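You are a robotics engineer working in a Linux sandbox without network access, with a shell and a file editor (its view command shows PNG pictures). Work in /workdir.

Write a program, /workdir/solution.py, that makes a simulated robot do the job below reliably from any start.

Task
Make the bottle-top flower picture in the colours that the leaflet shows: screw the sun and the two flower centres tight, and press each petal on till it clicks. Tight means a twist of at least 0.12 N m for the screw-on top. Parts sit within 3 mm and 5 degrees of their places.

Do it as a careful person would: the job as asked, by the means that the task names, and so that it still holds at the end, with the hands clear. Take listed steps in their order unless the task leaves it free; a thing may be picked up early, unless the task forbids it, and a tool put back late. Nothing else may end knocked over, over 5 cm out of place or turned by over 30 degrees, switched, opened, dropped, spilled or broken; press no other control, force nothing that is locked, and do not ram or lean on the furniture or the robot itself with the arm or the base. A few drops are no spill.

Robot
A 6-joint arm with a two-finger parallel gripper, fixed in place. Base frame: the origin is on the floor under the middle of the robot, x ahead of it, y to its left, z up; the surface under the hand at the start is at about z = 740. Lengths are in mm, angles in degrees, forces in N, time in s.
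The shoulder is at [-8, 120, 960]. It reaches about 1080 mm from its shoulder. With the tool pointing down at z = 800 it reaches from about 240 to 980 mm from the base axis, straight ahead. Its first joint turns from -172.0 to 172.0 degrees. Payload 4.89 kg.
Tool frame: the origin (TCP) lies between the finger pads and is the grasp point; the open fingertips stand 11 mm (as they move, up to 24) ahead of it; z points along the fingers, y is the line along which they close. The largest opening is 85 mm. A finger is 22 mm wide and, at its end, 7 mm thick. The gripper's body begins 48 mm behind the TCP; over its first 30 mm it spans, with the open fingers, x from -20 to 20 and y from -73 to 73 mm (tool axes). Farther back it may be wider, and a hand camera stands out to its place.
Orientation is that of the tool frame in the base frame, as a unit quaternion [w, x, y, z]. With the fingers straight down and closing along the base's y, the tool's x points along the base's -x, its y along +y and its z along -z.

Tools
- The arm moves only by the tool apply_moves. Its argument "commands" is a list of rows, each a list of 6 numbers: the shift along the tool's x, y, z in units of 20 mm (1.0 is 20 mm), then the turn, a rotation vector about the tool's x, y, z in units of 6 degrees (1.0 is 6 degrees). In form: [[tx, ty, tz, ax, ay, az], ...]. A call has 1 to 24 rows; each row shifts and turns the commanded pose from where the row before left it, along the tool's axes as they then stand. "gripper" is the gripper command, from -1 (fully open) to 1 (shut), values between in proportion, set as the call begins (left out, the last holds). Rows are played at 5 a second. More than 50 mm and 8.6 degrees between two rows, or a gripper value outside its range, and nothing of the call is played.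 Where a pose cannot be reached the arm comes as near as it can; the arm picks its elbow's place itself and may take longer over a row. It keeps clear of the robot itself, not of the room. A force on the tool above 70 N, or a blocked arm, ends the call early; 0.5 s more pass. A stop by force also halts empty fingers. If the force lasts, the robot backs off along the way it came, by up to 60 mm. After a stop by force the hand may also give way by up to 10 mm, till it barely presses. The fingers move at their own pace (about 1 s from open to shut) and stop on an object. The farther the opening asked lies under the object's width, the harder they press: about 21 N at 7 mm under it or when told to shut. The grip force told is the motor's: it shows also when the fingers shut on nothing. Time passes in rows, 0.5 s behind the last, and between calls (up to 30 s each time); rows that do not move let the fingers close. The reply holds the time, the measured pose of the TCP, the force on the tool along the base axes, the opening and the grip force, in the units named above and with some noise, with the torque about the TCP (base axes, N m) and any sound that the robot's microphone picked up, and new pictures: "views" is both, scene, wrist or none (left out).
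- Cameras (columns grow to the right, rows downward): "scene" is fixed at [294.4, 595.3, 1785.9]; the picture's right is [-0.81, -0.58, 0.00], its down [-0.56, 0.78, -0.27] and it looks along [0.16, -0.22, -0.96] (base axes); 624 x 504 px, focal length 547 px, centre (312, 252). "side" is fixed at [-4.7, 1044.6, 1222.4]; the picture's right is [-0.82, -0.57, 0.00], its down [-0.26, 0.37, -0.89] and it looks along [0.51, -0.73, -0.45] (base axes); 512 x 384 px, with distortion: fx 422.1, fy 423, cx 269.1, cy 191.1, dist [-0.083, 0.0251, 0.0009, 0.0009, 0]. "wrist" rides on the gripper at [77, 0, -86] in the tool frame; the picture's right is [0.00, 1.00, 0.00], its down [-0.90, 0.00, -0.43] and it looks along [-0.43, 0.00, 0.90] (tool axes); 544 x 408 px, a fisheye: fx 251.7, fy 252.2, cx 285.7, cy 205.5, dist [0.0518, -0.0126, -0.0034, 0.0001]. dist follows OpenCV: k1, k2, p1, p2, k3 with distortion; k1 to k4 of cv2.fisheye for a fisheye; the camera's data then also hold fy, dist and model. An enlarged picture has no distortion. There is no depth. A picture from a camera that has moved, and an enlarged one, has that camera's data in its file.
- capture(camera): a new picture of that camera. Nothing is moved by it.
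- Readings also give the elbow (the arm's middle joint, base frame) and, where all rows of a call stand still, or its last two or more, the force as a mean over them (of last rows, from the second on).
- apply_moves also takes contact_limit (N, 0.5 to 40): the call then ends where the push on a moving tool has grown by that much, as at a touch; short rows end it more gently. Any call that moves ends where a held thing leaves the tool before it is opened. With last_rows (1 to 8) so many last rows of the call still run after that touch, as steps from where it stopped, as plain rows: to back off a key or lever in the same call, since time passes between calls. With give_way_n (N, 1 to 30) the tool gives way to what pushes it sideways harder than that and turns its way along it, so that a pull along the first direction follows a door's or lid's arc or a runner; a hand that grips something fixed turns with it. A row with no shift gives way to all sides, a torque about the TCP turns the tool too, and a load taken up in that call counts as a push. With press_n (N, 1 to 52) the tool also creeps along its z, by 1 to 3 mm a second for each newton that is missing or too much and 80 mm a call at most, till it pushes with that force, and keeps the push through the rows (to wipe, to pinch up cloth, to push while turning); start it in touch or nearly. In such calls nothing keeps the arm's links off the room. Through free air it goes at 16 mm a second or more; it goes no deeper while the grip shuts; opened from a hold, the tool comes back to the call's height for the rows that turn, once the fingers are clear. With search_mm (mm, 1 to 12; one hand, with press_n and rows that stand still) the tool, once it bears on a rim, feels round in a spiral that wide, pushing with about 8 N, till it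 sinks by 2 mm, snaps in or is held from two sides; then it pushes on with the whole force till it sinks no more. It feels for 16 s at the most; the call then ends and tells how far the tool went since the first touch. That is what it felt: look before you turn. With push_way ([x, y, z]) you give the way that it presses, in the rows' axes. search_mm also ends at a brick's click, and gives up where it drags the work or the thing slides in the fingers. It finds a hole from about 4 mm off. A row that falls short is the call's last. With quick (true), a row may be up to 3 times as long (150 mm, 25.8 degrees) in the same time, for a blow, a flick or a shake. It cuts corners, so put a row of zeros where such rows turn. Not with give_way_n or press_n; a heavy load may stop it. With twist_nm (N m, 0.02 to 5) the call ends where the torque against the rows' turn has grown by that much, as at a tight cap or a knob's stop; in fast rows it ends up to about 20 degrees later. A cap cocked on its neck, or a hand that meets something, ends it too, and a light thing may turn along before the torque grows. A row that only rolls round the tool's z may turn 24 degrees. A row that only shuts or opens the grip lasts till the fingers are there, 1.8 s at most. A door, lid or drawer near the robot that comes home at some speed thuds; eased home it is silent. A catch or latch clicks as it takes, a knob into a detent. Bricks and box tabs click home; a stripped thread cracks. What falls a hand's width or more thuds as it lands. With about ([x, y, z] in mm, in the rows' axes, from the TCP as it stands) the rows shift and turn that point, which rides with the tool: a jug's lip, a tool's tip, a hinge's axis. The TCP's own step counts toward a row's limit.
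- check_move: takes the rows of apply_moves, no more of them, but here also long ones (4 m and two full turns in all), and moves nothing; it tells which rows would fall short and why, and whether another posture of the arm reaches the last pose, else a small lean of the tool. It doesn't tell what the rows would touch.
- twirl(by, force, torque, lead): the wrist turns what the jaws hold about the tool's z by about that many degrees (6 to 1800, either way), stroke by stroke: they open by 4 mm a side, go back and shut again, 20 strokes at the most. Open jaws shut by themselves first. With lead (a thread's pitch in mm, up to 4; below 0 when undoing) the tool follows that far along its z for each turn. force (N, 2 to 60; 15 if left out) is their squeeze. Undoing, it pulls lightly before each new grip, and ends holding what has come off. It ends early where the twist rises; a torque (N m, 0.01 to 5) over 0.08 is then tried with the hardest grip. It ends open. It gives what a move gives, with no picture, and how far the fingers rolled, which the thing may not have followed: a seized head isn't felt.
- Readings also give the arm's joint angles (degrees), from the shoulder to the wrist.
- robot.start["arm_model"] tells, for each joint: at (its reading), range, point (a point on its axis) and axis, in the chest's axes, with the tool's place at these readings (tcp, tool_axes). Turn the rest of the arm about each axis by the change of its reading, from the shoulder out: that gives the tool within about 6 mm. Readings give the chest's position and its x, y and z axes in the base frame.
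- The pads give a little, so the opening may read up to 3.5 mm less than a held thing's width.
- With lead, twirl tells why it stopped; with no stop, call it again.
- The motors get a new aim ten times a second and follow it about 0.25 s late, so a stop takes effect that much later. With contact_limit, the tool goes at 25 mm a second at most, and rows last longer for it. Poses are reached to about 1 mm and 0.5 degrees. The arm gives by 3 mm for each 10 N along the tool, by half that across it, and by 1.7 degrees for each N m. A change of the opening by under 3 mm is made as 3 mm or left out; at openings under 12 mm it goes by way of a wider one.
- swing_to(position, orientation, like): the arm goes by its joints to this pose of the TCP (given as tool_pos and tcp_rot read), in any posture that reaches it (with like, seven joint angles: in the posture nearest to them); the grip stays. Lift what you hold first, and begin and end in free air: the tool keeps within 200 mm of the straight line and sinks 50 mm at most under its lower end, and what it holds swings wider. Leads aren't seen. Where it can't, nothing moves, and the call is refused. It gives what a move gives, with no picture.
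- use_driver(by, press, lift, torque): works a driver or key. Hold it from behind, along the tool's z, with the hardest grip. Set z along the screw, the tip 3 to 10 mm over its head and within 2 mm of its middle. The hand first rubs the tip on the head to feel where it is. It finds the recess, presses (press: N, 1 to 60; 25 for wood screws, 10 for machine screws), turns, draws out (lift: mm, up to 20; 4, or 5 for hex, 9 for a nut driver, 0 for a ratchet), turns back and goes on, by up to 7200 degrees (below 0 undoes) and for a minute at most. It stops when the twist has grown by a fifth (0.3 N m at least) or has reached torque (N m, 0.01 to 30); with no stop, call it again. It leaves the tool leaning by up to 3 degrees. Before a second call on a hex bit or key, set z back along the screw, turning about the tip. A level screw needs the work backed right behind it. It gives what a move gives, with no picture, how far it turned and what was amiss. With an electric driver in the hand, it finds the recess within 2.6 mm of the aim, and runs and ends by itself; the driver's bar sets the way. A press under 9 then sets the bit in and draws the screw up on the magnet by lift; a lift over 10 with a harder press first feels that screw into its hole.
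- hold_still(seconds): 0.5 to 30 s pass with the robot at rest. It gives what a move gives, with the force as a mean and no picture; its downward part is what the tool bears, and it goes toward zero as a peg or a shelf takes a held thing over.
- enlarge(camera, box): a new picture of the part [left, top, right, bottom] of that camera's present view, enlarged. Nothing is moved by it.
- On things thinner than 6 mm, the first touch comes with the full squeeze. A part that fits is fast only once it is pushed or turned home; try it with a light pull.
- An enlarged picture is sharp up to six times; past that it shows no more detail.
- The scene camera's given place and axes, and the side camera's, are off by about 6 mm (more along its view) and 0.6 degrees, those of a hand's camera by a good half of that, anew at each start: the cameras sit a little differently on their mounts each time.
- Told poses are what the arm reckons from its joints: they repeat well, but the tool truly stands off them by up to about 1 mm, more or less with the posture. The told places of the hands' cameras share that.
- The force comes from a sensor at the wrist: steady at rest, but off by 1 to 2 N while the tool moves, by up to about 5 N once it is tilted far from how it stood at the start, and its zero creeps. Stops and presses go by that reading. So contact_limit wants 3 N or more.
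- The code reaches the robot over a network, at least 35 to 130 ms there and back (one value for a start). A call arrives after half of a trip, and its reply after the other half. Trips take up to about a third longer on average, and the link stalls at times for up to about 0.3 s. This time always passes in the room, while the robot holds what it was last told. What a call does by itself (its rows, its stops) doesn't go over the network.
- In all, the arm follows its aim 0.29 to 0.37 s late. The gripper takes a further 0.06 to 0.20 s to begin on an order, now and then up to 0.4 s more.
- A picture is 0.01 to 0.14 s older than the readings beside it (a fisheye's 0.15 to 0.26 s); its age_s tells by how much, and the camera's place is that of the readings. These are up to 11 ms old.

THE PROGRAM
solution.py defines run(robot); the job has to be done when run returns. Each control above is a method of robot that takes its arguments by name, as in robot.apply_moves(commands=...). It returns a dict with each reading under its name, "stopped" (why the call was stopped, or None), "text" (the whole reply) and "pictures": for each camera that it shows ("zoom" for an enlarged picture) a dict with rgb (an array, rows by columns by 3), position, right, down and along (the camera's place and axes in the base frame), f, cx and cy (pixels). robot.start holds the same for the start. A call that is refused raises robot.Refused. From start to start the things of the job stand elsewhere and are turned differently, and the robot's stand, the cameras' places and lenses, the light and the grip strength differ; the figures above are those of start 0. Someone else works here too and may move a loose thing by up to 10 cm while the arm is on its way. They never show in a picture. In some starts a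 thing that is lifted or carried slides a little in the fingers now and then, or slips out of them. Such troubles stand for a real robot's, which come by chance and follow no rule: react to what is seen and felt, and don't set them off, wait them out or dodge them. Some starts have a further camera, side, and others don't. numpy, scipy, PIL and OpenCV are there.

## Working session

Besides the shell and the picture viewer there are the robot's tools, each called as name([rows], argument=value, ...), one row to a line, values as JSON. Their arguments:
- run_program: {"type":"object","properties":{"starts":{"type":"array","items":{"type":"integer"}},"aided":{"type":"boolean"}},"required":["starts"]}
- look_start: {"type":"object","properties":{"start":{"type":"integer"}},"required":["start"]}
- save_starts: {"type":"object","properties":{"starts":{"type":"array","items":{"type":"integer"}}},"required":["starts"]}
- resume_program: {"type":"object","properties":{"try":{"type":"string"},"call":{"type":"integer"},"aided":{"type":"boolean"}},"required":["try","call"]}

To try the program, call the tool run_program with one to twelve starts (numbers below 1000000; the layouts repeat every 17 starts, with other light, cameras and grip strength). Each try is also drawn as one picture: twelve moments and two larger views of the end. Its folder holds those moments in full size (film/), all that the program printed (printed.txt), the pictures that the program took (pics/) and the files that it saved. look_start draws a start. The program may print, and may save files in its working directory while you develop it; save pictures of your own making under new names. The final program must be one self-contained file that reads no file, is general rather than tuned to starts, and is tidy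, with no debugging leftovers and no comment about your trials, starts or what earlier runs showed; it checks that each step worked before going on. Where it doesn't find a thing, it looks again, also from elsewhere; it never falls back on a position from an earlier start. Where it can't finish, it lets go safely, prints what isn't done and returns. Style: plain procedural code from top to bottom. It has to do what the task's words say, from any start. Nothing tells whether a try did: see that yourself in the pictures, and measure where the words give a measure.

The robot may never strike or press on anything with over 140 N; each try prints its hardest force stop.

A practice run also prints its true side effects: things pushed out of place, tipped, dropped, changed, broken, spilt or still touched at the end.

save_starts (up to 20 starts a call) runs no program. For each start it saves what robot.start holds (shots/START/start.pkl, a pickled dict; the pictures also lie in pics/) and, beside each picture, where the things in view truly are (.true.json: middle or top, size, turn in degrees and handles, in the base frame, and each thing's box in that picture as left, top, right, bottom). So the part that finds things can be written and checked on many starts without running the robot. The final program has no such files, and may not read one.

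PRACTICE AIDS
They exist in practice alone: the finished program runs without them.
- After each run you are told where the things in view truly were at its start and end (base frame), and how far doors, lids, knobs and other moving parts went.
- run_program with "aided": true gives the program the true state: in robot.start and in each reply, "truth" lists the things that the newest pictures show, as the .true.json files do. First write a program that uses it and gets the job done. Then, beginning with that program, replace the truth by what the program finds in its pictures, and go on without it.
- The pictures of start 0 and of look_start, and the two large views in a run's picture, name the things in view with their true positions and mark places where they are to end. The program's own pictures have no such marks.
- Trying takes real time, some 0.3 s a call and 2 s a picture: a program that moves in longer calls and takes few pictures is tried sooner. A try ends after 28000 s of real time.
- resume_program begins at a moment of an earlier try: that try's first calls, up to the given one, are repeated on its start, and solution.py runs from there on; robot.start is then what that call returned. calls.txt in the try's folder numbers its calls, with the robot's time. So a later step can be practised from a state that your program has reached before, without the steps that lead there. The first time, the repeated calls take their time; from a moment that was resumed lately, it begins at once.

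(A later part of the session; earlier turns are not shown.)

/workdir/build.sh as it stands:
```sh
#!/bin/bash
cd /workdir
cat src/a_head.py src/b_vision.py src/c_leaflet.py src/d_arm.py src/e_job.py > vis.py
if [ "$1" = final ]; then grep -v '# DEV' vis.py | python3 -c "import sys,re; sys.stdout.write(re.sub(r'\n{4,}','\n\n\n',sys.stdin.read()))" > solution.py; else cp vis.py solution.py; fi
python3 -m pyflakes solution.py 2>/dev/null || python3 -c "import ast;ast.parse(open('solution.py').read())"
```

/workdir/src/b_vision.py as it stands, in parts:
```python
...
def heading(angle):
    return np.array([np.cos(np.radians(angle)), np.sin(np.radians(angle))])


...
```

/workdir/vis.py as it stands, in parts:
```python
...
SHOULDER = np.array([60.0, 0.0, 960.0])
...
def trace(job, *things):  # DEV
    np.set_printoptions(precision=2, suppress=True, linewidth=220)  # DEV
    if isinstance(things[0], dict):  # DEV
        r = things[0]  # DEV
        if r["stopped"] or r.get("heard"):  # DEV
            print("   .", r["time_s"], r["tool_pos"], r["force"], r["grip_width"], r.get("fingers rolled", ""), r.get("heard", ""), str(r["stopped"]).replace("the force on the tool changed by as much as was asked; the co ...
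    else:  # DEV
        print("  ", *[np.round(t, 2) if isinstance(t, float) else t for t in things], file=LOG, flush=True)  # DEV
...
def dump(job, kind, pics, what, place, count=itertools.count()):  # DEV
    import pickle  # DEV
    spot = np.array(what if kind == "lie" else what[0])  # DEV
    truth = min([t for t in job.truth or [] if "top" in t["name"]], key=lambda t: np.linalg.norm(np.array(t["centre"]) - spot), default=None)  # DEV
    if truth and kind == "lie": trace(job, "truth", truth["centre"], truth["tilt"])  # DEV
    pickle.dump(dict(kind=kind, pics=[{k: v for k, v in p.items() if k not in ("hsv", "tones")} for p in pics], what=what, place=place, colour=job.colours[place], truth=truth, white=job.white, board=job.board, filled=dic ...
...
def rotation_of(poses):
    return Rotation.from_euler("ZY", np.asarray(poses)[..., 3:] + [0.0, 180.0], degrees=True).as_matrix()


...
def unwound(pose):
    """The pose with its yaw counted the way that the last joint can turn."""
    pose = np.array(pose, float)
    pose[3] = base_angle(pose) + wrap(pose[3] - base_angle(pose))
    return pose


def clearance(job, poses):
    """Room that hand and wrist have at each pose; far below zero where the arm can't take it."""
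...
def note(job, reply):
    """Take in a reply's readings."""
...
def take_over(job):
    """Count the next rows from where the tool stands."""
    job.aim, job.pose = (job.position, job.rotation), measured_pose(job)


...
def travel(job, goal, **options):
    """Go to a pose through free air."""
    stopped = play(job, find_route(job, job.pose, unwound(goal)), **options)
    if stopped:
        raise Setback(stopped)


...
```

run_program(starts=[5,6,11,13], aided=true)

```text
start 5: the program ran to its end; ended at 1191 s after 621 calls; force stops 0; side effects: none; picture: runs/021_start5/film.png
truly, at the start (base frame, mm): screw-on top middle [719.0, 567.0, 747.0], turned -135.0 degrees; screw-on top middle [536.0, 85.0, 747.0], turned -38.0 degrees; screw-on top middle [894.0, 23.0, 747.0], turned -70.0 degrees; press-on top middle [484.0, 299.0, 746.0], turned 64.0 degrees; press-on top middle [730.0, -9.0, 746.0], turned 130.0 degrees; press-on top middle [431.0, 297.0, 746.0], turned -94.0 degrees; press-on top middle [473.0, 358.0, 746.0], turned -17.0 degrees; press-on top middle [667.0, 15.0, 746.0], turned 117.0 degrees; press-on top middle [612.0, 538.0, 746.0], turned 27.0 degrees; press-on top middle [691.0, 88.0, 746.0], turned 7.0 degrees; press-on top middle [475.0, 87.0, 746.0], turned -104.0 degrees; press-on top middle [390.0, 460.0, 746.0], turned 21.0 degrees; press-on top middle [534.0, 603.0, 746.0], turned 68.0 degrees
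truly, at the end (base frame, mm): screw-on top middle [668.0, 392.0, 770.0], turned 37.0 degrees; screw-on top middle [632.0, 258.0, 770.0], turned -131.0 degrees; screw-on top middle [710.0, 168.0, 770.0], turned 110.0 degrees; press-on top middle [710.0, 391.0, 766.0], turned 66.0 degrees; press-on top middle [682.0, 431.0, 766.0], turned 175.0 degrees; press-on top middle [634.0, 417.0, 766.0], turned -112.0 degrees; press-on top middle [633.0, 368.0, 766.0], turned -18.0 degrees; press-on top middle [680.0, 352.0, 766.0], turned -157.0 degrees; press-on top middle [674.0, 257.0, 766.0], turned 3.0 degrees; press-on top middle [646.0, 297.0, 766.0], turned 49.0 degrees; press-on top middle [599.0, 283.0, 766.0], turned -100.0 degrees; press-on top middle [597.0, 234.0, 766.0], turned 173.0 degrees; press-on top middle [644.0, 218.0, 766.0], turned 92.0 degrees; picture board middle [645.0, 297.0, 757.0], turned -92.0 degrees; flower picture leaflet middle [917.0, 300.0, 873.0], turned -90.0 degrees
The leaflet shows: orange, white, yellow, purple, pink, purple, purple, pink, red, blue, red, red, blue
Done: all tops are fitted.

start 6: the program ran to its end; ended at 833 s after 574 calls; force stops 0; side effects: plaque petal4 is still touched; picture: runs/021_start6/film.png
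truly, at the start (base frame, mm): screw-on top middle [644.0, 594.0, 747.0], turned -170.0 degrees; screw-on top middle [716.0, -12.0, 747.0], turned 7.0 degrees; screw-on top middle [414.0, 157.0, 747.0], turned 2.0 degrees; press-on top middle [793.0, 513.0, 746.0], turned -39.0 degrees; press-on top middle [740.0, -64.0, 746.0], turned -113.0 degrees; press-on top middle [500.0, 586.0, 746.0], turned 147.0 degrees; press-on top middle [532.0, 506.0, 746.0], turned -49.0 degrees; press-on top middle [563.0, -21.0, 746.0], turned 46.0 degrees; press-on top middle [428.0, 421.0, 746.0], turned 2.0 degrees; press-on top middle [646.0, -43.0, 746.0], turned -162.0 degrees; press-on top middle [452.0, -106.0, 746.0], turned -45.0 degrees; press-on top middle [322.0, 520.0, 746.0], turned 50.0 degrees; press-on top middle [375.0, 273.0, 746.0], turned -96.0 degrees; picture board middle [598.0, 250.0, 757.0], turned -90.0 degrees; flower picture leaflet middle [850.0, 248.0, 873.0], turned -91.0 degrees
truly, at the end (base frame, mm): screw-on top middle [617.0, 346.0, 770.0], turned -8.0 degrees; screw-on top middle [584.0, 211.0, 770.0], turned -178.0 degrees; screw-on top middle [663.0, 122.0, 770.0], turned -175.0 degrees; press-on top middle [793.0, 513.0, 746.0], turned -39.0 degrees; press-on top middle [740.0, -64.0, 746.0], turned -113.0 degrees; press-on top middle [500.0, 586.0, 746.0], turned 147.0 degrees; press-on top middle [659.0, 345.0, 766.0], turned -64.0 degrees; press-on top middle [572.0, -51.0, 780.0], turned 66.0 degrees; press-on top middle [428.0, 421.0, 746.0], turned 2.0 degrees; press-on top middle [646.0, -43.0, 746.0], turned -162.0 degrees; press-on top middle [452.0, -106.0, 746.0], turned -45.0 degrees; press-on top middle [322.0, 520.0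, 746.0], turned 50.0 degrees; press-on top middle [375.0, 273.0, 746.0], turned -96.0 degrees; picture board middle [597.0, 251.0, 757.0], turned -90.0 degrees; flower picture leaflet middle [850.0, 248.0, 873.0], turned -91.0 degrees
The leaflet shows: orange, white, yellow, purple, pink, purple, purple, pink, red, blue, red, red, blue
Not done: the pink top of a left petal.
Not done: the purple top of a left petal.
Not done: the purple top of a left petal.
Not done: the pink top of a left petal.
Not done: the red top of a right petal.
Not done: the blue top of a right petal.
Not done: the red top of a right petal.
Not done: the red top of a right petal.
Not done: the blue top of a right petal.

start 11: the program ran to its end; ended at 1253 s after 661 calls; force stops 0; side effects: none; picture: runs/021_start11/film.png
truly, at the start (base frame, mm): screw-on top middle [884.0, 71.0, 747.0], turned -68.0 degrees; screw-on top middle [641.0, -431.0, 747.0], turned 26.0 degrees; screw-on top middle [823.0, -475.0, 747.0], turned 66.0 degrees; press-on top middle [935.0, 128.0, 746.0], turned 63.0 degrees; press-on top middle [595.0, -522.0, 746.0], turned 50.0 degrees; press-on top middle [466.0, -207.0, 746.0], turned -43.0 degrees; press-on top middle [527.0, 55.0, 746.0], turned 76.0 degrees; press-on top middle [694.0, -502.0, 746.0], turned -69.0 degrees; press-on top middle [721.0, 192.0, 746.0], turned -43.0 degrees; press-on top middle [708.0, -593.0, 746.0], turned -108.0 degrees; press-on top middle [515.0, -319.0, 746.0], turned 35.0 degrees; press-on top middle [724.0, 80.0, 746.0], turned -139.0 degrees; press-on top middle [616.0, 14.0, 746.0], turned 122.0 degrees; picture board middle [698.0, -200.0, 757.0], turned -90.0 degrees
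truly, at the end (base frame, mm): screw-on top middle [717.0, -103.0, 770.0], turned 101.0 degrees; screw-on top middle [684.0, -238.0, 770.0], turned -140.0 degrees; screw-on top middle [764.0, -326.0, 770.0], turned -112.0 degrees; press-on top middle [683.0, -128.0, 766.0], turned 93.0 degrees; press-on top middle [730.0, -63.0, 766.0], turned 35.0 degrees; press-on top middle [759.0, -103.0, 766.0], turned 47.0 degrees; press-on top middle [683.0, -78.0, 766.0], turned 67.0 degrees; press-on top middle [730.0, -143.0, 766.0], turned -61.0 degrees; press-on top middle [650.0, -263.0, 766.0], turned -49.0 degrees; press-on top middle [697.0, -278.0, 766.0], turned -66.0 degrees; press-on top middle [726.0, -238.0, 766.0], turned 71.0 degrees; press-on top middle [650.0, -213.0, 766.0], turned -167.0 degrees; press-on top middle [697.0, -198.0, 766.0], turned 61.0 degrees; picture board middle [696.0, -198.0, 757.0], turned -90.0 degrees; flower picture leaflet middle [973.0, -215.0, 873.0], turned -93.0 degrees
The leaflet shows: orange, white, yellow, purple, pink, purple, purple, pink, red, blue, red, red, blue
Done: all tops are fitted.

start 13: the program ran to its end; ended at 962 s after 547 calls; force stops 0; side effects: none; picture: runs/021_start13/film.png
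truly, at the start (base frame, mm): screw-on top middle [676.0, -306.0, 747.0], turned -56.0 degrees; screw-on top middle [207.0, -621.0, 747.0], turned 10.0 degrees; screw-on top middle [274.0, -583.0, 747.0], turned -87.0 degrees; press-on top middle [861.0, -347.0, 746.0], turned -18.0 degrees; press-on top middle [150.0, -526.0, 746.0], turned 81.0 degrees; press-on top middle [489.0, -271.0, 746.0], turned 73.0 degrees; press-on top middle [536.0, -170.0, 746.0], turned 71.0 degrees; press-on top middle [262.0, -847.0, 746.0], turned -38.0 degrees; press-on top middle [640.0, -114.0, 746.0], turned -2.0 degrees; press-on top middle [345.0, -763.0, 746.0], turned -73.0 degrees; press-on top middle [286.0, -468.0, 746.0], turned 22.0 degrees; press-on top middle [345.0, -380.0, 746.0], turned 59.0 degrees; press-on top middle [630.0, -217.0, 746.0], turned -105.0 degrees; spindle gear middle [734.0, -154.0, 769.0], turned -135.0 degrees; double gear middle [837.0, -129.0, 755.0], turned -135.0 degrees
truly, at the end (base frame, mm): screw-on top middle [577.0, -439.0, 769.0], turned 134.0 degrees; screw-on top middle [456.0, -507.0, 770.0], turned -116.0 degrees; screw-on top middle [445.0, -626.0, 770.0], turned 106.0 degrees; press-on top middle [535.0, -431.0, 766.0], turned -41.0 degrees; press-on top middle [615.0, -422.0, 766.0], turned 158.0 degrees; press-on top middle [605.0, -470.0, 766.0], turned 64.0 degrees; press-on top middle [572.0, -397.0, 766.0], turned 53.0 degrees; press-on top middle [556.0, -476.0, 766.0], turned -35.0 degrees; press-on top middle [640.0, -114.0, 746.0], turned -2.0 degrees; press-on top middle [345.0, -763.0, 746.0], turned -73.0 degrees; press-on top middle [286.0, -468.0, 746.0], turned 22.0 degrees; press-on top middle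 [484.0, -538.0, 766.0], turned 66.0 degrees; press-on top middle [384.0, -316.0, 755.0], turned -90.0 degrees; picture board middle [493.0, -489.0, 757.0], turned -137.0 degrees; spindle gear middle [734.0, -154.0, 769.0], turned -135.0 degrees
The leaflet shows: orange, white, yellow, purple, pink, purple, purple, pink, red, blue, red, red, blue
Not done: the blue top of a right petal.
Not done: the red top of a right petal.
Not done: the red top of a right petal.
Not done: the blue top of a right petal.
```

```bash
cd /workdir && cat > drops.sh <<'E'
#!/bin/bash
# compact story of the rescues in a run
grep -E "DROP|SETBACK| lie |truth|righting|put down|left the tool" runs/$1/trace.txt | sed -E 's/ +/ /g; s/([0-9]\.[0-9])[0-9]+/\1/g; s/the commanded pose.*//' | awk '{k=$1 $2 $3 $4 $5; if(k==p && $1=="SETBACK"){n++} else {if(n)print "  x"n; n=0; print}; p=k} END{if(n)print "  x"n}' | grep -v "SETBACK the held thing left" | cut -c1-${2:-125}
E
chmod +x drops.sh; ./drops.sh 021_start6 | tail -14; echo; ./drops.sh 021_start13 | tail -16; for s in 5 6 11 13; do grep -c DROP runs/021_start$s/trace.txt; done | tr '\n' ' '; grep -h SETBACK runs/021_*/trace.txt | sed 's/\[.*//' | sort | uniq -c
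```

```text
 truth [569.0, 459.0, 755.0] 90
 righting [568.8 459.7 755.1] [-0.7 0.6 -0.0] [568.8 459.7 772.1 -39. 0. ] 60.0
 put down [531.1 502.0 754.4 330. 60. ] -1.5
 DROP [563. -21.3 847.3]
 lie pink [526.4 19.9 747.2 0.1 -1.1] [0.6 0.9 0.9 ] [-0.7 0.7 7.2]
 truth [526.0, 19.0, 746.0] 180
 righting [526.4 19.9 747.2] [ 0.0 0. -1. ] [528.6 15. 768.4 114. -24. ] 60.0
 put down [521.7 -32.2 753.5 120. 60. ] -2.4
 lie pink [529.7 -50.7 754.7 77.8 44.8 ] [0.8 0.7 1. ] [-3.7 1.9 14.7]
 truth [529.0, -51.0, 755.0] 90
 righting [529.7 -50.7 754.7] [ 0.5 -0.8 0. ] [529.7 -50.7 771.7 120. 0. ] 60.0
 put down [558.3 -54.0 754.7 195. 60. ] -1.2
 SETBACK the arm fell short [ 558. -54.5 788.9 -164.9 60.1]
  x186

 SETBACK the top has slid in the fingers [ 604.0 -474.2 835. -51. 0. ]
 put down [ 708.4 -371.1 767.3 315. 0. ] 40.3
 DROP [ 708. -371.6 809.8]
 DROP [ 262.1 -845.7 792.1]
 lie pink [ 613.7 -421.7 766.0 0.4 0.6] [1. 1. 0.9] [10.3 -2.4 6.0]
 truth [615.0, -422.0, 766.0] 0
 righting [ 613.7 -421.7 766.0] [ 0.0 -0.0 1. ] [ 613.7 -421.7 787. -6. 0. ] -0.7
 SETBACK the fallen top is stuck [ 613.5 -421.5 837. -5.9 0.2]
 DROP [ 344.8 -378.5 811.6]
 DROP [ 492.9 -489.3 836.1]
 lie blue [ 492.8 -488.4 767.3 -0.5 -1.0] [0.9 0.8 1. ] [ 2.7 -3.4 7.3]
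 truth [494.0, -489.0, 767.0] 0
 righting [ 492.8 -488.4 767.3] [ 0.0 -0.0 -1. ] [ 498.9 -488.7 788.3 -183. -27. ] 60.0
 put down [ 362.8 -314.0 752.8 180. 60. ] -3.1
 SETBACK the arm fell short [ 319. -313.6 787.9 -180.4 60. ]
  x86
9 3 12 9       3    SETBACK no white top lies where one seemed to be 
      1    SETBACK stopped in row 11: the held thing left the tool; the commanded pose is now the measured one 
      1    SETBACK stopped in row 2: the held thing left the tool; the commanded pose is now the measured one 
      1    SETBACK stopped in row 4: the held thing left the tool; the commanded pose is now the measured one 
    274    SETBACK the arm fell short 
      6    SETBACK the fallen top is stuck 
     33    SETBACK the held thing left the tool 
      1    SETBACK the pink top has been moved 
      1    SETBACK the top has slid in the fingers 
```

```bash
cd /workdir && grep -m1 -B3 "fell short" runs/021_start6/trace.txt | cut -c1-160; grep -n "" runs/021_start6/calls.txt | awk '{print $2}' | tail -1; python3 - <<'E'
import re
t=[l.split() for l in open('/workdir/runs/021_start6/calls.txt') if l[0].isdigit()]
caps=[x[0] for x in t if x[3]=='enlarge']; print('last enlarge',caps[-1], [' '.join(x) for x in t[int(caps[-1]):int(caps[-1])+12]])
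E
cat > solution.py <<'E'
def run(robot):
    s=robot.start; print(s['tool_pos'],s['joint angles'],s['elbow'],s['force'],s['text'][-300:])
    r=robot.check_move(commands=[[0.866*1.7*-1,0,0.5*1.7,0,0,0]]); print(r['text'])
E
```

```text
   dip 0.1568848
   righting [529.75 -50.77 754.79] [ 0.5  -0.87  0.  ] [529.75 -50.77 771.79 120.     0.  ] 60.0
   put down [558.36 -54.07 754.73 195.    60.  ] -1.27
   SETBACK the arm fell short [ 558.    -54.5   788.9  -164.91   60.18]
833.4
last enlarge 193 ['194 472.8 s apply_moves', '195 477.1 s apply_moves', '196 478.4 s apply_moves', '197 479.9 s apply_moves', '198 481.4 s apply_moves', '199 481.5 s capture', '200 487.0 s apply_moves', '201 492.3 s apply_moves', '202 494.4 s apply_moves', '203 495.4 s apply_moves', '204 496.3 s apply_moves', '205 497.2 s apply_moves']
```

resume_program(try="021_start6", call=201)

```text
start 6: the program ran to its end; ended at 492 s after 1 calls; force stops 0; side effects: plaque petal4 is still touched; picture: runs/022_start6/film.png
truly, at the start (base frame, mm): screw-on top middle [644.0, 594.0, 747.0], turned -170.0 degrees; screw-on top middle [716.0, -12.0, 747.0], turned 7.0 degrees; screw-on top middle [414.0, 157.0, 747.0], turned 2.0 degrees; press-on top middle [793.0, 513.0, 746.0], turned -39.0 degrees; press-on top middle [740.0, -64.0, 746.0], turned -113.0 degrees; press-on top middle [500.0, 586.0, 746.0], turned 147.0 degrees; press-on top middle [532.0, 506.0, 746.0], turned -49.0 degrees; press-on top middle [563.0, -21.0, 746.0], turned 46.0 degrees; press-on top middle [428.0, 421.0, 746.0], turned 2.0 degrees; press-on top middle [646.0, -43.0, 746.0], turned -162.0 degrees; press-on top middle [452.0, -106.0, 746.0], turned -45.0 degrees; press-on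 top middle [322.0, 520.0, 746.0], turned 50.0 degrees; press-on top middle [375.0, 273.0, 746.0], turned -96.0 degrees; picture board middle [598.0, 250.0, 757.0], turned -90.0 degrees; flower picture leaflet middle [850.0, 248.0, 873.0], turned -91.0 degrees
truly, at the end (base frame, mm): screw-on top middle [617.0, 346.0, 770.0], turned -8.0 degrees; screw-on top middle [584.0, 211.0, 770.0], turned -178.0 degrees; screw-on top middle [663.0, 122.0, 770.0], turned -175.0 degrees; press-on top middle [793.0, 513.0, 746.0], turned -39.0 degrees; press-on top middle [740.0, -64.0, 746.0], turned -113.0 degrees; press-on top middle [500.0, 586.0, 746.0], turned 147.0 degrees; press-on top middle [659.0, 345.0, 766.0], turned -64.0 degrees; press-on top middle [572.0, -51.0, 806.0], turned 67.0 degrees; press-on top middle [428.0, 421.0, 746.0], turned 2.0 degrees; press-on top middle [646.0, -43.0, 746.0], turned -162.0 degrees; press-on top middle [452.0, -106.0, 746.0], turned -45.0 degrees; press-on top middle [322.0, 520.0, 746.0], turned 50.0 degrees; press-on top middle [375.0, 273.0, 746.0], turned -96.0 degrees; picture board middle [597.0, 251.0, 757.0], turned -90.0 degrees; flower picture leaflet middle [850.0, 248.0, 873.0], turned -91.0 degrees
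[558.3, -54.6, 815.1] [-45.6, 47.3, 0.0, 148.0, 235.7, 40.7, 138.6] [284.0, -218.1, 1248.0] [2.7, -2.7, 0.7] [0.16, 0.29, 0.44]
grip_width: 29.6
grasp_force: 24.1
joint angles: [-45.6, 47.3, 0.0, 148.0, 235.7, 40.7, 138.6]
elbow: [284.0, -218.1, 1248.0]
joints allow a turn about the tool's z of: [30.0, -310.0]
chest position: [0.0, 0.0, 960.1]
chest axes: [[1.0, 0.0, 0.0], [0.0, 1.0, 0.0], [0.0, 0.0, 1.0]]
would fall short: row 1 (row 1: the arm would meet the robot's body; short by 8.0 mm and 0.0 degrees; no clear posture reaches the last pose from here; it does with the tool turned by [7.0, 2.0, 13.0] degrees about the base axes)
```

```bash
cd /workdir && ./build.sh && cat >> solution.py <<'E'

def run(robot):
    import pickle
    job = SimpleNamespace(robot=robot, board=None, leaflet=None, held=None, snapped=False)
    note(job, robot.start); take_over(job)
    rng=np.random.default_rng(0); out=[]
    for b in (20,-45,50):
      travel(job,[*(SHOULDER[:2]+600*heading(b)),900,b,0])
      n=0
      while n<350:
        a=b+rng.uniform(-35,35); r=rng.uniform(230,800)
        pose=unwound([*(SHOULDER[:2]+r*heading(a)),rng.choice([755,770,850]),rng.uniform(-180,180),rng.choice([0,-27,-15,30,45,60,60,60])])
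        if clearance(job,pose[None])[0]<-10: continue
        path=np.linspace(job.pose,pose,13)[1:]
        if clearance(job,path).min()<-100: continue
        rows,(position,rotation)=[],job.aim
        for p,axes in zip(path,rotation_of(path)):
            spin = Rotation.from_matrix(rotation.T @ axes).as_rotvec(degrees=True)
            rows.append([*((p[:3] - position) @ rotation / 20.0).tolist(), *(spin / 6.0).tolist()]); position, rotation = p[:3], axes
        rep=robot.check_move(commands=rows); n+=1
        out.append((pose,path,{k:v for k,v in rep.items() if k!='pictures'}))
    pickle.dump(out,open('checks.pkl','wb'))
E
```

```text
(no output)
```

run_program(starts=[6], aided=true)

```text
start 6: the program ran to its end; ended at 55 s after 1053 calls; force stops 0; side effects: none; picture: runs/023_start6/film.png
truly, at the start (base frame, mm): screw-on top middle [644.0, 594.0, 747.0], turned -170.0 degrees; screw-on top middle [716.0, -12.0, 747.0], turned 7.0 degrees; screw-on top middle [414.0, 157.0, 747.0], turned 2.0 degrees; press-on top middle [793.0, 513.0, 746.0], turned -39.0 degrees; press-on top middle [740.0, -64.0, 746.0], turned -113.0 degrees; press-on top middle [500.0, 586.0, 746.0], turned 147.0 degrees; press-on top middle [532.0, 506.0, 746.0], turned -49.0 degrees; press-on top middle [563.0, -21.0, 746.0], turned 46.0 degrees; press-on top middle [428.0, 421.0, 746.0], turned 2.0 degrees; press-on top middle [646.0, -43.0, 746.0], turned -162.0 degrees; press-on top middle [452.0, -106.0, 746.0], turned -45.0 degrees; press-on top middle [322.0, 520.0, 746.0], turned 50.0 degrees; press-on top middle [375.0, 273.0, 746.0], turned -96.0 degrees; picture board middle [598.0, 250.0, 757.0], turned -90.0 degrees; flower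 picture leaflet middle [850.0, 248.0, 873.0], turned -91.0 degrees
truly, at the end (base frame, mm): screw-on top middle [644.0, 594.0, 747.0], turned -170.0 degrees; screw-on top middle [716.0, -12.0, 747.0], turned 7.0 degrees; screw-on top middle [414.0, 157.0, 747.0], turned 2.0 degrees; press-on top middle [793.0, 513.0, 746.0], turned -39.0 degrees; press-on top middle [740.0, -64.0, 746.0], turned -113.0 degrees; press-on top middle [500.0, 586.0, 746.0], turned 147.0 degrees; press-on top middle [532.0, 506.0, 746.0], turned -49.0 degrees; press-on top middle [563.0, -21.0, 746.0], turned 46.0 degrees; press-on top middle [428.0, 421.0, 746.0], turned 2.0 degrees; press-on top middle [646.0, -43.0, 746.0], turned -162.0 degrees; press-on top middle [452.0, -106.0, 746.0], turned -45.0 degrees; press-on top middle [322.0, 520.0, 746.0], turned 50.0 degrees; press-on top middle [375.0, 273.0, 746.0], turned -96.0 degrees; spindle gear middle [528.0, 660.0, 769.0], turned -90.0 degrees; picture board middle [598.0, 250.0, 757.0], turned -90.0 degrees; double gear middle [583.0, 750.0, 755.0], turned -90.0 degrees
```

```bash
cd /workdir && ls && wc -l src/*.py && cat build.sh bd.sh && cat src/a_head.py
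```

```text
ba0.py
bd.sh
build.sh
dat.py
dbg.py
drop_test.py
drops.sh
ev_dip.py
ev_plan.py
geo.py
layouts.py
lib0.py
lib1.py
my
off.py
pics
rep.sh
runs
shots
solution.py
src
src_v1
src_v2
start0
stats.py
t1.py
t2.py
t3.py
t4.py
t5.py
t5lib.py
t6.py
t7.py
t8.py
t9.py
vis.py
  101 src/a_head.py
  291 src/b_vision.py
   65 src/c_leaflet.py
  250 src/d_arm.py
  553 src/e_job.py
 1260 total
#!/bin/bash
cd /workdir
cat src/a_head.py src/b_vision.py src/c_leaflet.py src/d_arm.py src/e_job.py > vis.py
if [ "$1" = final ]; then grep -v '# DEV' vis.py | python3 -c "import sys,re; sys.stdout.write(re.sub(r'\n{4,}','\n\n\n',sys.stdin.read()))" > solution.py; else cp vis.py solution.py; fi
python3 -m pyflakes solution.py 2>/dev/null || python3 -c "import ast;ast.parse(open('solution.py').read())"
#!/bin/bash
# dev build with injected drops
cd /workdir; ./build.sh; sed -i "s/DROPS = SimpleNamespace(chance=0.0/DROPS = SimpleNamespace(chance=${1:-0.33}/" solution.py
sed -i 's/print("Setback:", trouble)/pass/' solution.py
"""Make the bottle-top flower picture that the leaflet shows.

The program finds the board, calibrates the hand camera on its pegs and reads the colours off
the leaflet. It then screws on the sun and the flower centres and presses on the petals, in the
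leaflet's order. Lengths are in mm, angles in degrees, forces in N.
"""
import itertools
from types import SimpleNamespace

import cv2
import numpy as np
from scipy.optimize import least_squares
from scipy.spatial.transform import Rotation

# The kit. The board's frame has its origin in the middle, x towards the sky and y to the left.
TABLE_Z = 740.0
BOARD_Z = TABLE_Z + 20.0
BOARD_HALF = np.array([110.0, 170.0])
SUN = np.array([68.2, -127.0])
FLOWERS = np.array([[20.1, 96.5], [-12.0, -38.7]])
PETAL_ANGLES = np.arange(5) * 72.0
PETAL_RING = 42.0 * np.c_[np.cos(np.radians(PETAL_ANGLES)), np.sin(np.radians(PETAL_ANGLES))]
PLACES = np.vstack([SUN, FLOWERS[::-1], FLOWERS[0] + PETAL_RING, FLOWERS[1] + PETAL_RING])
NECKS = 3  # the first places are threaded necks, the others are pegs
PLACE_NAMES = (["the sun", "the right flower's centre", "the left flower's centre"]
               + ["a left petal"] * 5 + ["a right petal"] * 5)
LEAD = 3.0  # the threads' pitch
PEG_PROFILE = [(12.3, 0.0), (12.3, 7.3), (10.6, 9.0)]  # (radius, height)
TOP_RADIUS = [19.0] + [15.0] * 12
TOP_HEIGHT = [15.0] * NECKS + [12.0] * 10
SEAT_Z = [BOARD_Z + 2.0] * NECKS + [BOARD_Z] * 10  # lower rim of a top that is home
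LEAFLET_HALF_WIDTH, LEAFLET_HEIGHT, LEAFLET_DEPTH, LEAFLET_LEAN = 210.0, 265.0, 193.0, 27.0

# Colours after white balance: hue from, hue to, saturation from, saturation to.
COLOURS = {
    "red": (346, 370, 0.42, 1.0), "orange": (11, 31, 0.63, 1.0), "yellow": (39, 58, 0.5, 1.0),
    "blue": (208, 238, 0.38, 1.0), "purple": (243, 280, 0.36, 1.0), "pink": (312, 345, 0.3, 0.85),
    "white": (0, 360, 0.0, 0.13), "wood": (23, 40, 0.26, 0.63), "table": (125, 168, 0.17, 0.48),
}
TOP_COLOURS = ["orange", "white", "yellow", "pink", "purple", "blue", "red"]

# The arm. HAND lists balls (x, y, z, radius) in the tool's frame that enclose fingers, body and camera.
SHOULDER = np.array([60.0, 0.0, 960.0])
ARM_REACH, ROLL_LIMIT, BASE_RADIUS = (150.0, 812.0), 166.0, 100.0
WRIST_ASIDE, WRIST_LINK, TOOL_LENGTH = 134.0, 100.0, 242.0
FINGER_LENGTH, FINGER_HALF_WIDTH, FINGER_THICKNESS = 24.0, 11.0, 8.0
FINGER_BALLS = 10
HAND = np.array([(0, side * y, z, r) for side in (1, -1)
                 for y, z, r in ((20, 12, 14), (24, -10, 15), (37, -29, 17), (45, -51, 17), (53, -73, 17))]
                + [(0, 0, -60, 30), (0, 0, -100, 40), (0, 0, -140, 42), (0, 0, -180, 42), (0, 0, -242, 52),
                   (0, 0, -275, 50), (84, 0, -100, 27), (55, 0, -130, 25), (-36, 0, -120, 24)], float)
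STILL = [0.0] * 6

# The way of working.
PITCHES = np.arange(-27.0, 61.0, 3.0)  # leans of the tool that keep the hand clear of the table
GRIP_ANGLES = np.array(list(itertools.product(np.arange(-180.0, 180.0, 3.0), PITCHES)))
UPRIGHT = GRIP_ANGLES[GRIP_ANGLES[:, 1] == 0]
TIP_RISE = [7.0] * NECKS + [3.0] * 10  # how far a held top stands out under the fingertips
PLAY = 4.0  # room between an open finger and its top
EMPTY = 10.0  # fingers that shut closer than this hold nothing
APPROACH = 80.0
VIEW_Z = BOARD_Z + 75.0
ABOVE = np.array([0.0, 0.0, 60.0, 0.0, 0.0])
TIGHT = 0.2  # N m
SURVEY = [(-130, 0), (0, 300), (0, -300), (230, 330), (230, -330), (-200, 330), (-200, -330), (70, 0),
          (50, 520), (50, -520)]  # spots, in the board's frame, over which lost tops are looked for


class Setback(Exception):
    """A step didn't go as planned and has to be begun anew."""


def trace(job, *things):  # DEV
    np.set_printoptions(precision=2, suppress=True, linewidth=220)  # DEV
    if isinstance(things[0], dict):  # DEV
        r = things[0]  # DEV
        if r["stopped"] or r.get("heard"):  # DEV
            print("   .", r["time_s"], r["tool_pos"], r["force"], r["grip_width"], r.get("fingers rolled", ""), r.get("heard", ""), str(r["stopped"]).replace("the force on the tool changed by as much as was asked; the commanded pose now lies on the row's line, as far along as the tool got", "touch")[:200], file=LOG, flush=True)  # DEV
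    else:  # DEV
        print("  ", *[np.round(t, 2) if isinstance(t, float) else t for t in things], file=LOG, flush=True)  # DEV
LOG = open("trace.txt", "w")  # DEV
FAULTS = []  # DEV
def dump(job, kind, pics, what, place, count=itertools.count()):  # DEV
    import pickle  # DEV
    spot = np.array(what if kind == "lie" else what[0])  # DEV
    truth = min([t for t in job.truth or [] if "top" in t["name"]], key=lambda t: np.linalg.norm(np.array(t["centre"]) - spot), default=None)  # DEV
    if truth and kind == "lie": trace(job, "truth", truth["centre"], truth["tilt"])  # DEV
    pickle.dump(dict(kind=kind, pics=[{k: v for k, v in p.items() if k not in ("hsv", "tones")} for p in pics], what=what, place=place, colour=job.colours[place], truth=truth, white=job.white, board=job.board, filled=dict(job.filled)), open(f"dump{next(count):03d}.pkl", "wb"))  # DEV
DROPS = SimpleNamespace(chance=0.0, rng=None, done=set())  # DEV
def drop_now(job, rows, options):  # DEV
    if DROPS.rng is None: DROPS.rng = np.random.default_rng(int(job.robot.start["tool_pos"][0] * 10))  # DEV
    if job.held.place in DROPS.done or DROPS.rng.random() > DROPS.chance * min(len(rows), 12) / 8: return False  # DEV
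    DROPS.done.add(job.held.place); k = int(DROPS.rng.integers(0, len(rows)))  # DEV
    if k: note(job, job.robot.apply_moves(commands=rows[:k], **options))  # DEV
    if job.position[2] < 800: rows = [STILL] * 30  # DEV
    note(job, job.robot.apply_moves(commands=rows[k:k + 2], gripper=jaws(job.width + 5))); take_over(job)  # DEV
    if job.position[2] < 815: play(job, line(job.pose, job.pose + [0, 0, 25, 0, 0]))  # DEV
    set_jaws(job, 0.0); trace(job, "DROP", job.position); return True  # DEV
def fault(name):  # DEV
    if name in FAULTS:  # DEV
        FAULTS.remove(name); trace(None, "FAULT", name); return True  # DEV
```

```bash
cd /workdir && cat src/d_arm.py
```

```text
# ---------------------------------------------------------------- the arm
# A pose is (x, y, z, yaw, pitch) of the tool. At pitch 0 the fingers point down; they always
# close along a level line.

def rotation_of(poses):
    return Rotation.from_euler("ZY", np.asarray(poses)[..., 3:] + [0.0, 180.0], degrees=True).as_matrix()


def backed_off(poses, distance):
    """The poses drawn back along the fingers."""
    return np.concatenate([poses[..., :3] - distance * rotation_of(poses)[..., 2], poses[..., 3:]], -1)


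def base_angle(poses):
    out = (backed_off(poses, TOOL_LENGTH)[..., :3] - SHOULDER).T
    return bearing(out) - np.degrees(np.arcsin(np.minimum(WRIST_ASIDE / np.hypot(out[0], out[1]), 1.0)))


def unwound(pose):
    """The pose with its yaw counted the way that the last joint can turn."""
    pose = np.array(pose, float)
    pose[3] = base_angle(pose) + wrap(pose[3] - base_angle(pose))
    return pose


def clearance(job, poses):
    """Room that hand and wrist have at each pose; far below zero where the arm can't take it."""
    axes = rotation_of(poses)
    left = at_height(heading(base_angle(poses) + 90.0).T, 0.0)
    link = np.cross(axes[..., 2], left)
    link /= np.linalg.norm(link, axis=1, keepdims=True)
    roll = bearing([-(link * axes[..., 0]).sum(1), (link * axes[..., 1]).sum(1)])
    joint = backed_off(poses, TOOL_LENGTH)[:, :3] - WRIST_LINK * link
    forearm = joint - WRIST_ASIDE * left
    reach = np.linalg.norm(forearm - SHOULDER, axis=1)
    wrist = np.stack([joint, (joint + forearm) / 2, forearm - 20 * left, 0.88 * forearm + 0.12 * SHOULDER], 1)
    hand = poses[:, None, :3] + np.einsum("nij,kj->nki", axes, HAND[:, :3])
    points, radii = np.concatenate([hand, wrist], 1), np.r_[HAND[:, 3], [55.0] * 4]
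    height = points[..., 2] - TABLE_Z
    room = [(height - radii - 16.0)[:, FINGER_BALLS:],
            np.linalg.norm(hand[..., :2] - SHOULDER[:2], axis=2) - HAND[:, 3] - BASE_RADIUS]
    if job.board is not None:
        beside = (np.abs(to_frame(job.board, points[..., :2])) - BOARD_HALF).max(2)
        room.append((np.maximum(beside, height - 37.0) - radii)[:, FINGER_BALLS:])
    if job.leaflet is not None:
        ahead, aside = to_frame(job.leaflet, points[..., :2]).transpose(2, 0, 1)
        rise, recede = heading(LEAFLET_LEAN)
        gaps = np.array([np.maximum(height * recede - ahead * rise, height - LEAFLET_HEIGHT),
                         np.abs(aside) - LEAFLET_HALF_WIDTH])
        room.append(np.hypot(*np.maximum(gaps, 0.0)) + np.minimum(gaps.max(0), 0.0) - radii)
        room.append(LEAFLET_DEPTH + 40.0 - ahead - radii)
    possible = (reach > ARM_REACH[0]) & (reach < ARM_REACH[1]) & (np.abs(roll) < ROLL_LIMIT)
    return np.where(possible, np.concatenate(room, 1).min(1), -1000.0)


def line(start, goal, step=40.0):
    """Poses along the straight way to a goal, one for each row."""
    count = max(np.linalg.norm(goal[:3] - start[:3]) / step, np.abs(goal[3:] - start[3:]).sum() / 7.5, 1.0)
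    return np.linspace(start, goal, int(np.ceil(count)) + 1)[1:]


def ways_out(job, pose):
    """The pose, and poses that lie higher or nearer the robot, where there is more room."""
    inward = [-heading(bearing(pose[:2] - SHOULDER[:2]))]
    if job.leaflet is not None:
        inward.append(-heading(job.leaflet[2]))
    shifts = [(0, 0, up) for up in (0, 80, 230)]
    shifts += [(*(far * way), up) for way in inward for far in (70, 150, 260) for up in (0, 80)]
    if job.board is not None:
        shifts.append((*(from_frame(job.board, (-60.0, 0.0)) - pose[:2]), 40))
    return [unwound(pose + [*shift, 0, 0]) for shift in shifts]


def find_route(job, start, goal):
    """The shortest of some simple ways between two poses that keeps clear of everything."""
    needed = min(15.0, clearance(job, np.array([start, goal])).min() - 1.5)
    routes = [[start, a, b, goal] for a in ways_out(job, start) for b in ways_out(job, goal)]
    routes.sort(key=lambda stops: np.linalg.norm(np.diff(stops, axis=0)[:, :3], axis=1).sum())
    for stops in routes:
        legs = [(a, b) for a, b in zip(stops, stops[1:]) if np.abs(a - b).max() > 1e-6] or [(start, goal)]
        if clearance(job, np.vstack([line(a, b, 12.0) for a, b in legs])).min() >= max(needed, -100.0):
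            return np.vstack([line(a, b) for a, b in legs])
    raise Setback("no clear way for the arm")


def rate_grips(job, foot, place, obstacles, angles):
    """Poses at some yaws and pitches that hold a top standing on the point foot, and marks for their room."""
    poses = np.c_[np.zeros((len(angles), 3)), angles]
    axes, lean = rotation_of(poses), np.abs(angles[:, 1])
    edge = axes[..., 0] * np.sign(axes[:, 2, :1])
    tips = foot + edge * [1, 1, 0] * np.minimum(lean / 5.0, 9.0)[:, None]
    tips[:, 2] += np.where(lean > 0, 2.0 + FINGER_HALF_WIDTH * edge[:, 2], TIP_RISE[place])
    poses[:, :3] = tips - FINGER_LENGTH * axes[..., 2]
    room = np.min([clearance(job, backed_off(poses, far)) for far in (0.0, 30.0, APPROACH)], axis=0)
    gap = np.full(len(poses), 99.0)
    if len(obstacles):
        along = np.abs(heading(angles[:, 0]).T @ (obstacles - foot[:2]).T)
        across = np.abs(heading(angles[:, 0] + 90.0).T @ (obstacles - foot[:2]).T) - TOP_RADIUS[place]
        gap = np.max([along - FINGER_HALF_WIDTH - 12.0 * np.tan(np.radians(lean))[:, None],
                      across - PLAY - FINGER_THICKNESS, -across], axis=0).min(1)
    marks = (np.minimum(room, 25.0) + 3.0 * np.minimum(room, 8.0) + 4.0 * np.minimum(gap, 6.0)
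             - 0.5 * lean - 15.0 * (lean > 0) - 0.02 * np.abs(wrap(angles[:, 0] - job.pose[3]))
             - 0.04 * np.abs(wrap(angles[:, 0] - base_angle(poses))))
    if room.max() < -15.0:
        raise Setback("the top is out of reach")
    return poses, np.where(room < -15.0, -np.inf, marks)


def plan_grip(job, foot, place, obstacles, angles=GRIP_ANGLES):
    """The best pose for holding an upright top."""
    poses, marks = rate_grips(job, foot, place, obstacles, angles)
    return unwound(poses[marks.argmax()])


def plan_righting(job, middle, axis, place, obstacles, floor):
    """The best pose for gripping a top that lies anyhow, and the pitch that then brings it most upright."""
    yaws, pitches = GRIP_ANGLES.T
    tilts = bearing([np.full(len(yaws), axis[2]), axis[:2] @ heading(yaws)])
    rests = np.clip(pitches - tilts, PITCHES[0], PITCHES[-1])
    left = np.abs(tilts + rests - pitches)
    liking = (45.0 * (left < 35.0) + 45.0 * (left < 97.0) - 0.3 * left - 150.0 * np.abs(axis[:2] @ heading(yaws + 90.0))
              + np.random.normal(0.0, 2.0, len(yaws)))
    foot = np.array([*middle[:2], max(floor, middle[2] - TOP_HEIGHT[place] / 2 - 4.0)])
    choices = []
    for shift in (0.0, 6.0, -6.0):
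        poses, marks = rate_grips(job, foot + shift * axis * [1, 1, 0], place, obstacles, GRIP_ANGLES)
        best = np.argmax(marks + liking)
        choices.append((marks[best] + liking[best] - abs(shift), unwound(poses[best]), rests[best]))
    return max(choices, key=lambda choice: choice[0])[1:]


def viewpoints(job, spot):
    """Poses with room from which the hand camera sees a spot, and the directions from the spot to the camera."""
    poses = backed_off(np.array([[*spot, yaw, pitch] for yaw in range(0, 360, 15) for pitch in PITCHES[1::4]]), 105.0)
    poses = poses[clearance(job, poses) > 8.0]
    if not len(poses):
        raise Setback("the top is out of reach")
    sights = poses[:, :3] + rotation_of(poses) @ job.lens["position"] - spot
    return poses, sights / np.linalg.norm(sights, axis=1, keepdims=True)


# ---------------------------------------------------------------- moving and looking

def note(job, reply):
    """Take in a reply's readings."""
    w, x, y, z = reply["tcp_rot"]
    job.position, job.rotation = np.array(reply["tool_pos"]), Rotation.from_quat([x, y, z, w]).as_matrix()
    job.width = reply["grip_width"]
    job.snapped |= "snap" in str(reply.get("heard"))
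    trace(job, reply)  # DEV


def measured_pose(job):
    yaw = bearing(job.rotation[:, 1]) - 90.0
    pitch = bearing([-job.rotation[2, 2], -job.rotation[:2, 2] @ heading(yaw)])
    return unwound([*job.position, yaw, pitch])


def take_over(job):
    """Count the next rows from where the tool stands."""
    job.aim, job.pose = (job.position, job.rotation), measured_pose(job)


def play(job, path, **options):
    """Move through some poses. Returns why the arm stopped early, or None."""
    rows, (position, rotation) = [], job.aim
    for pose, axes in zip(path, rotation_of(path)):
        spin = Rotation.from_matrix(rotation.T @ axes).as_rotvec(degrees=True)
        rows.append([*((pose[:3] - position) @ rotation / 20.0).tolist(), *(spin / 6.0).tolist()])
        position, rotation = pose[:3], axes
    rows.append(STILL)
    for first in range(0, len(rows), 24):
        if job.held and drop_now(job, rows[first:first + 24], options): return "the held thing left the tool"  # DEV
        reply = job.robot.apply_moves(commands=rows[first:first + 24], **options)
        note(job, reply)
        if reply["stopped"] or (job.held and job.width < EMPTY):
            take_over(job)
            return reply["stopped"] or "the top has slipped out of the fingers"
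    if np.linalg.norm(job.position - position) > 5.0:
        take_over(job)
        return "the arm fell short"
    # The readings scatter round the commanded pose, so they correct it a little at a time.
    spin = Rotation.from_matrix(rotation.T @ job.rotation).as_rotvec(degrees=True)
    job.aim, job.pose = (position + 0.3 * (job.position - position), rotation @ turn(0.3 * spin)), path[-1]
    return None


def jaws(opening):
    return float(np.clip(1.0 - 2.0 * opening / 85.0, -1.0, 1.0))


def set_jaws(job, opening):
    note(job, job.robot.apply_moves(commands=[STILL], gripper=jaws(opening)))


def travel(job, goal, **options):
    """Go to a pose through free air."""
    stopped = play(job, find_route(job, job.pose, unwound(goal)), **options)
    if stopped:
        raise Setback(stopped)


def feel_to(job, goal, limit=4.0):
    """Go straight to a pose, slowly. Returns whether the tool met something on the way."""
    stopped = play(job, line(job.pose, goal, 5.0), contact_limit=limit)
    if stopped and "force" not in stopped:
        raise Setback(stopped)
    return bool(stopped)


def withdraw(job, distance):
    """Draw the tool back along the fingers."""
    stopped = play(job, line(job.pose, backed_off(job.pose, distance), 20.0))
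    if stopped:
        raise Setback(stopped)


def wide_view(job):
    return remount(develop(job.robot.capture(camera="wrist")["pictures"]["wrist"], job.white), job.mount)


def scene_view(job):
    return develop(job.robot.capture(camera="scene")["pictures"]["scene"])


def close_up(job, points):
    """An enlarged picture of the hand camera that takes in some points."""
    pixels = project(job.lens, (points - job.position) @ job.rotation)
    size = np.array(job.lens["rgb"].shape[1::-1])
    half = np.clip(np.ptp(pixels, axis=0).max() / 2, 45.0, size.min() / 2 - 1)
    middle = np.clip((pixels.min(0) + pixels.max(0)) / 2, half, size - half)
    reply = job.robot.enlarge(camera="wrist", box=np.r_[middle - half, middle + half].astype(int).tolist())
    job.truth = reply.get("truth")  # DEV
    return remount(develop(reply["pictures"]["zoom"], job.white), job.mount)


def disc(middle, radius, z):
    return at_height(middle + radius * RING, z)


def lookout(job, spot, yaw, height=1060.0):
    """A pose high up from which the hand camera sees a spot of the table, leaning out if need be."""
    for pitch in (0.0, -10.0, -20.0, -30.0):
        back = (height - TABLE_Z) * np.tan(np.radians(-pitch))
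        pose = unwound([*(spot - back * heading(yaw)), height, yaw, pitch])
        if clearance(job, pose[None])[0] > 15.0:
            return pose
    return None
```

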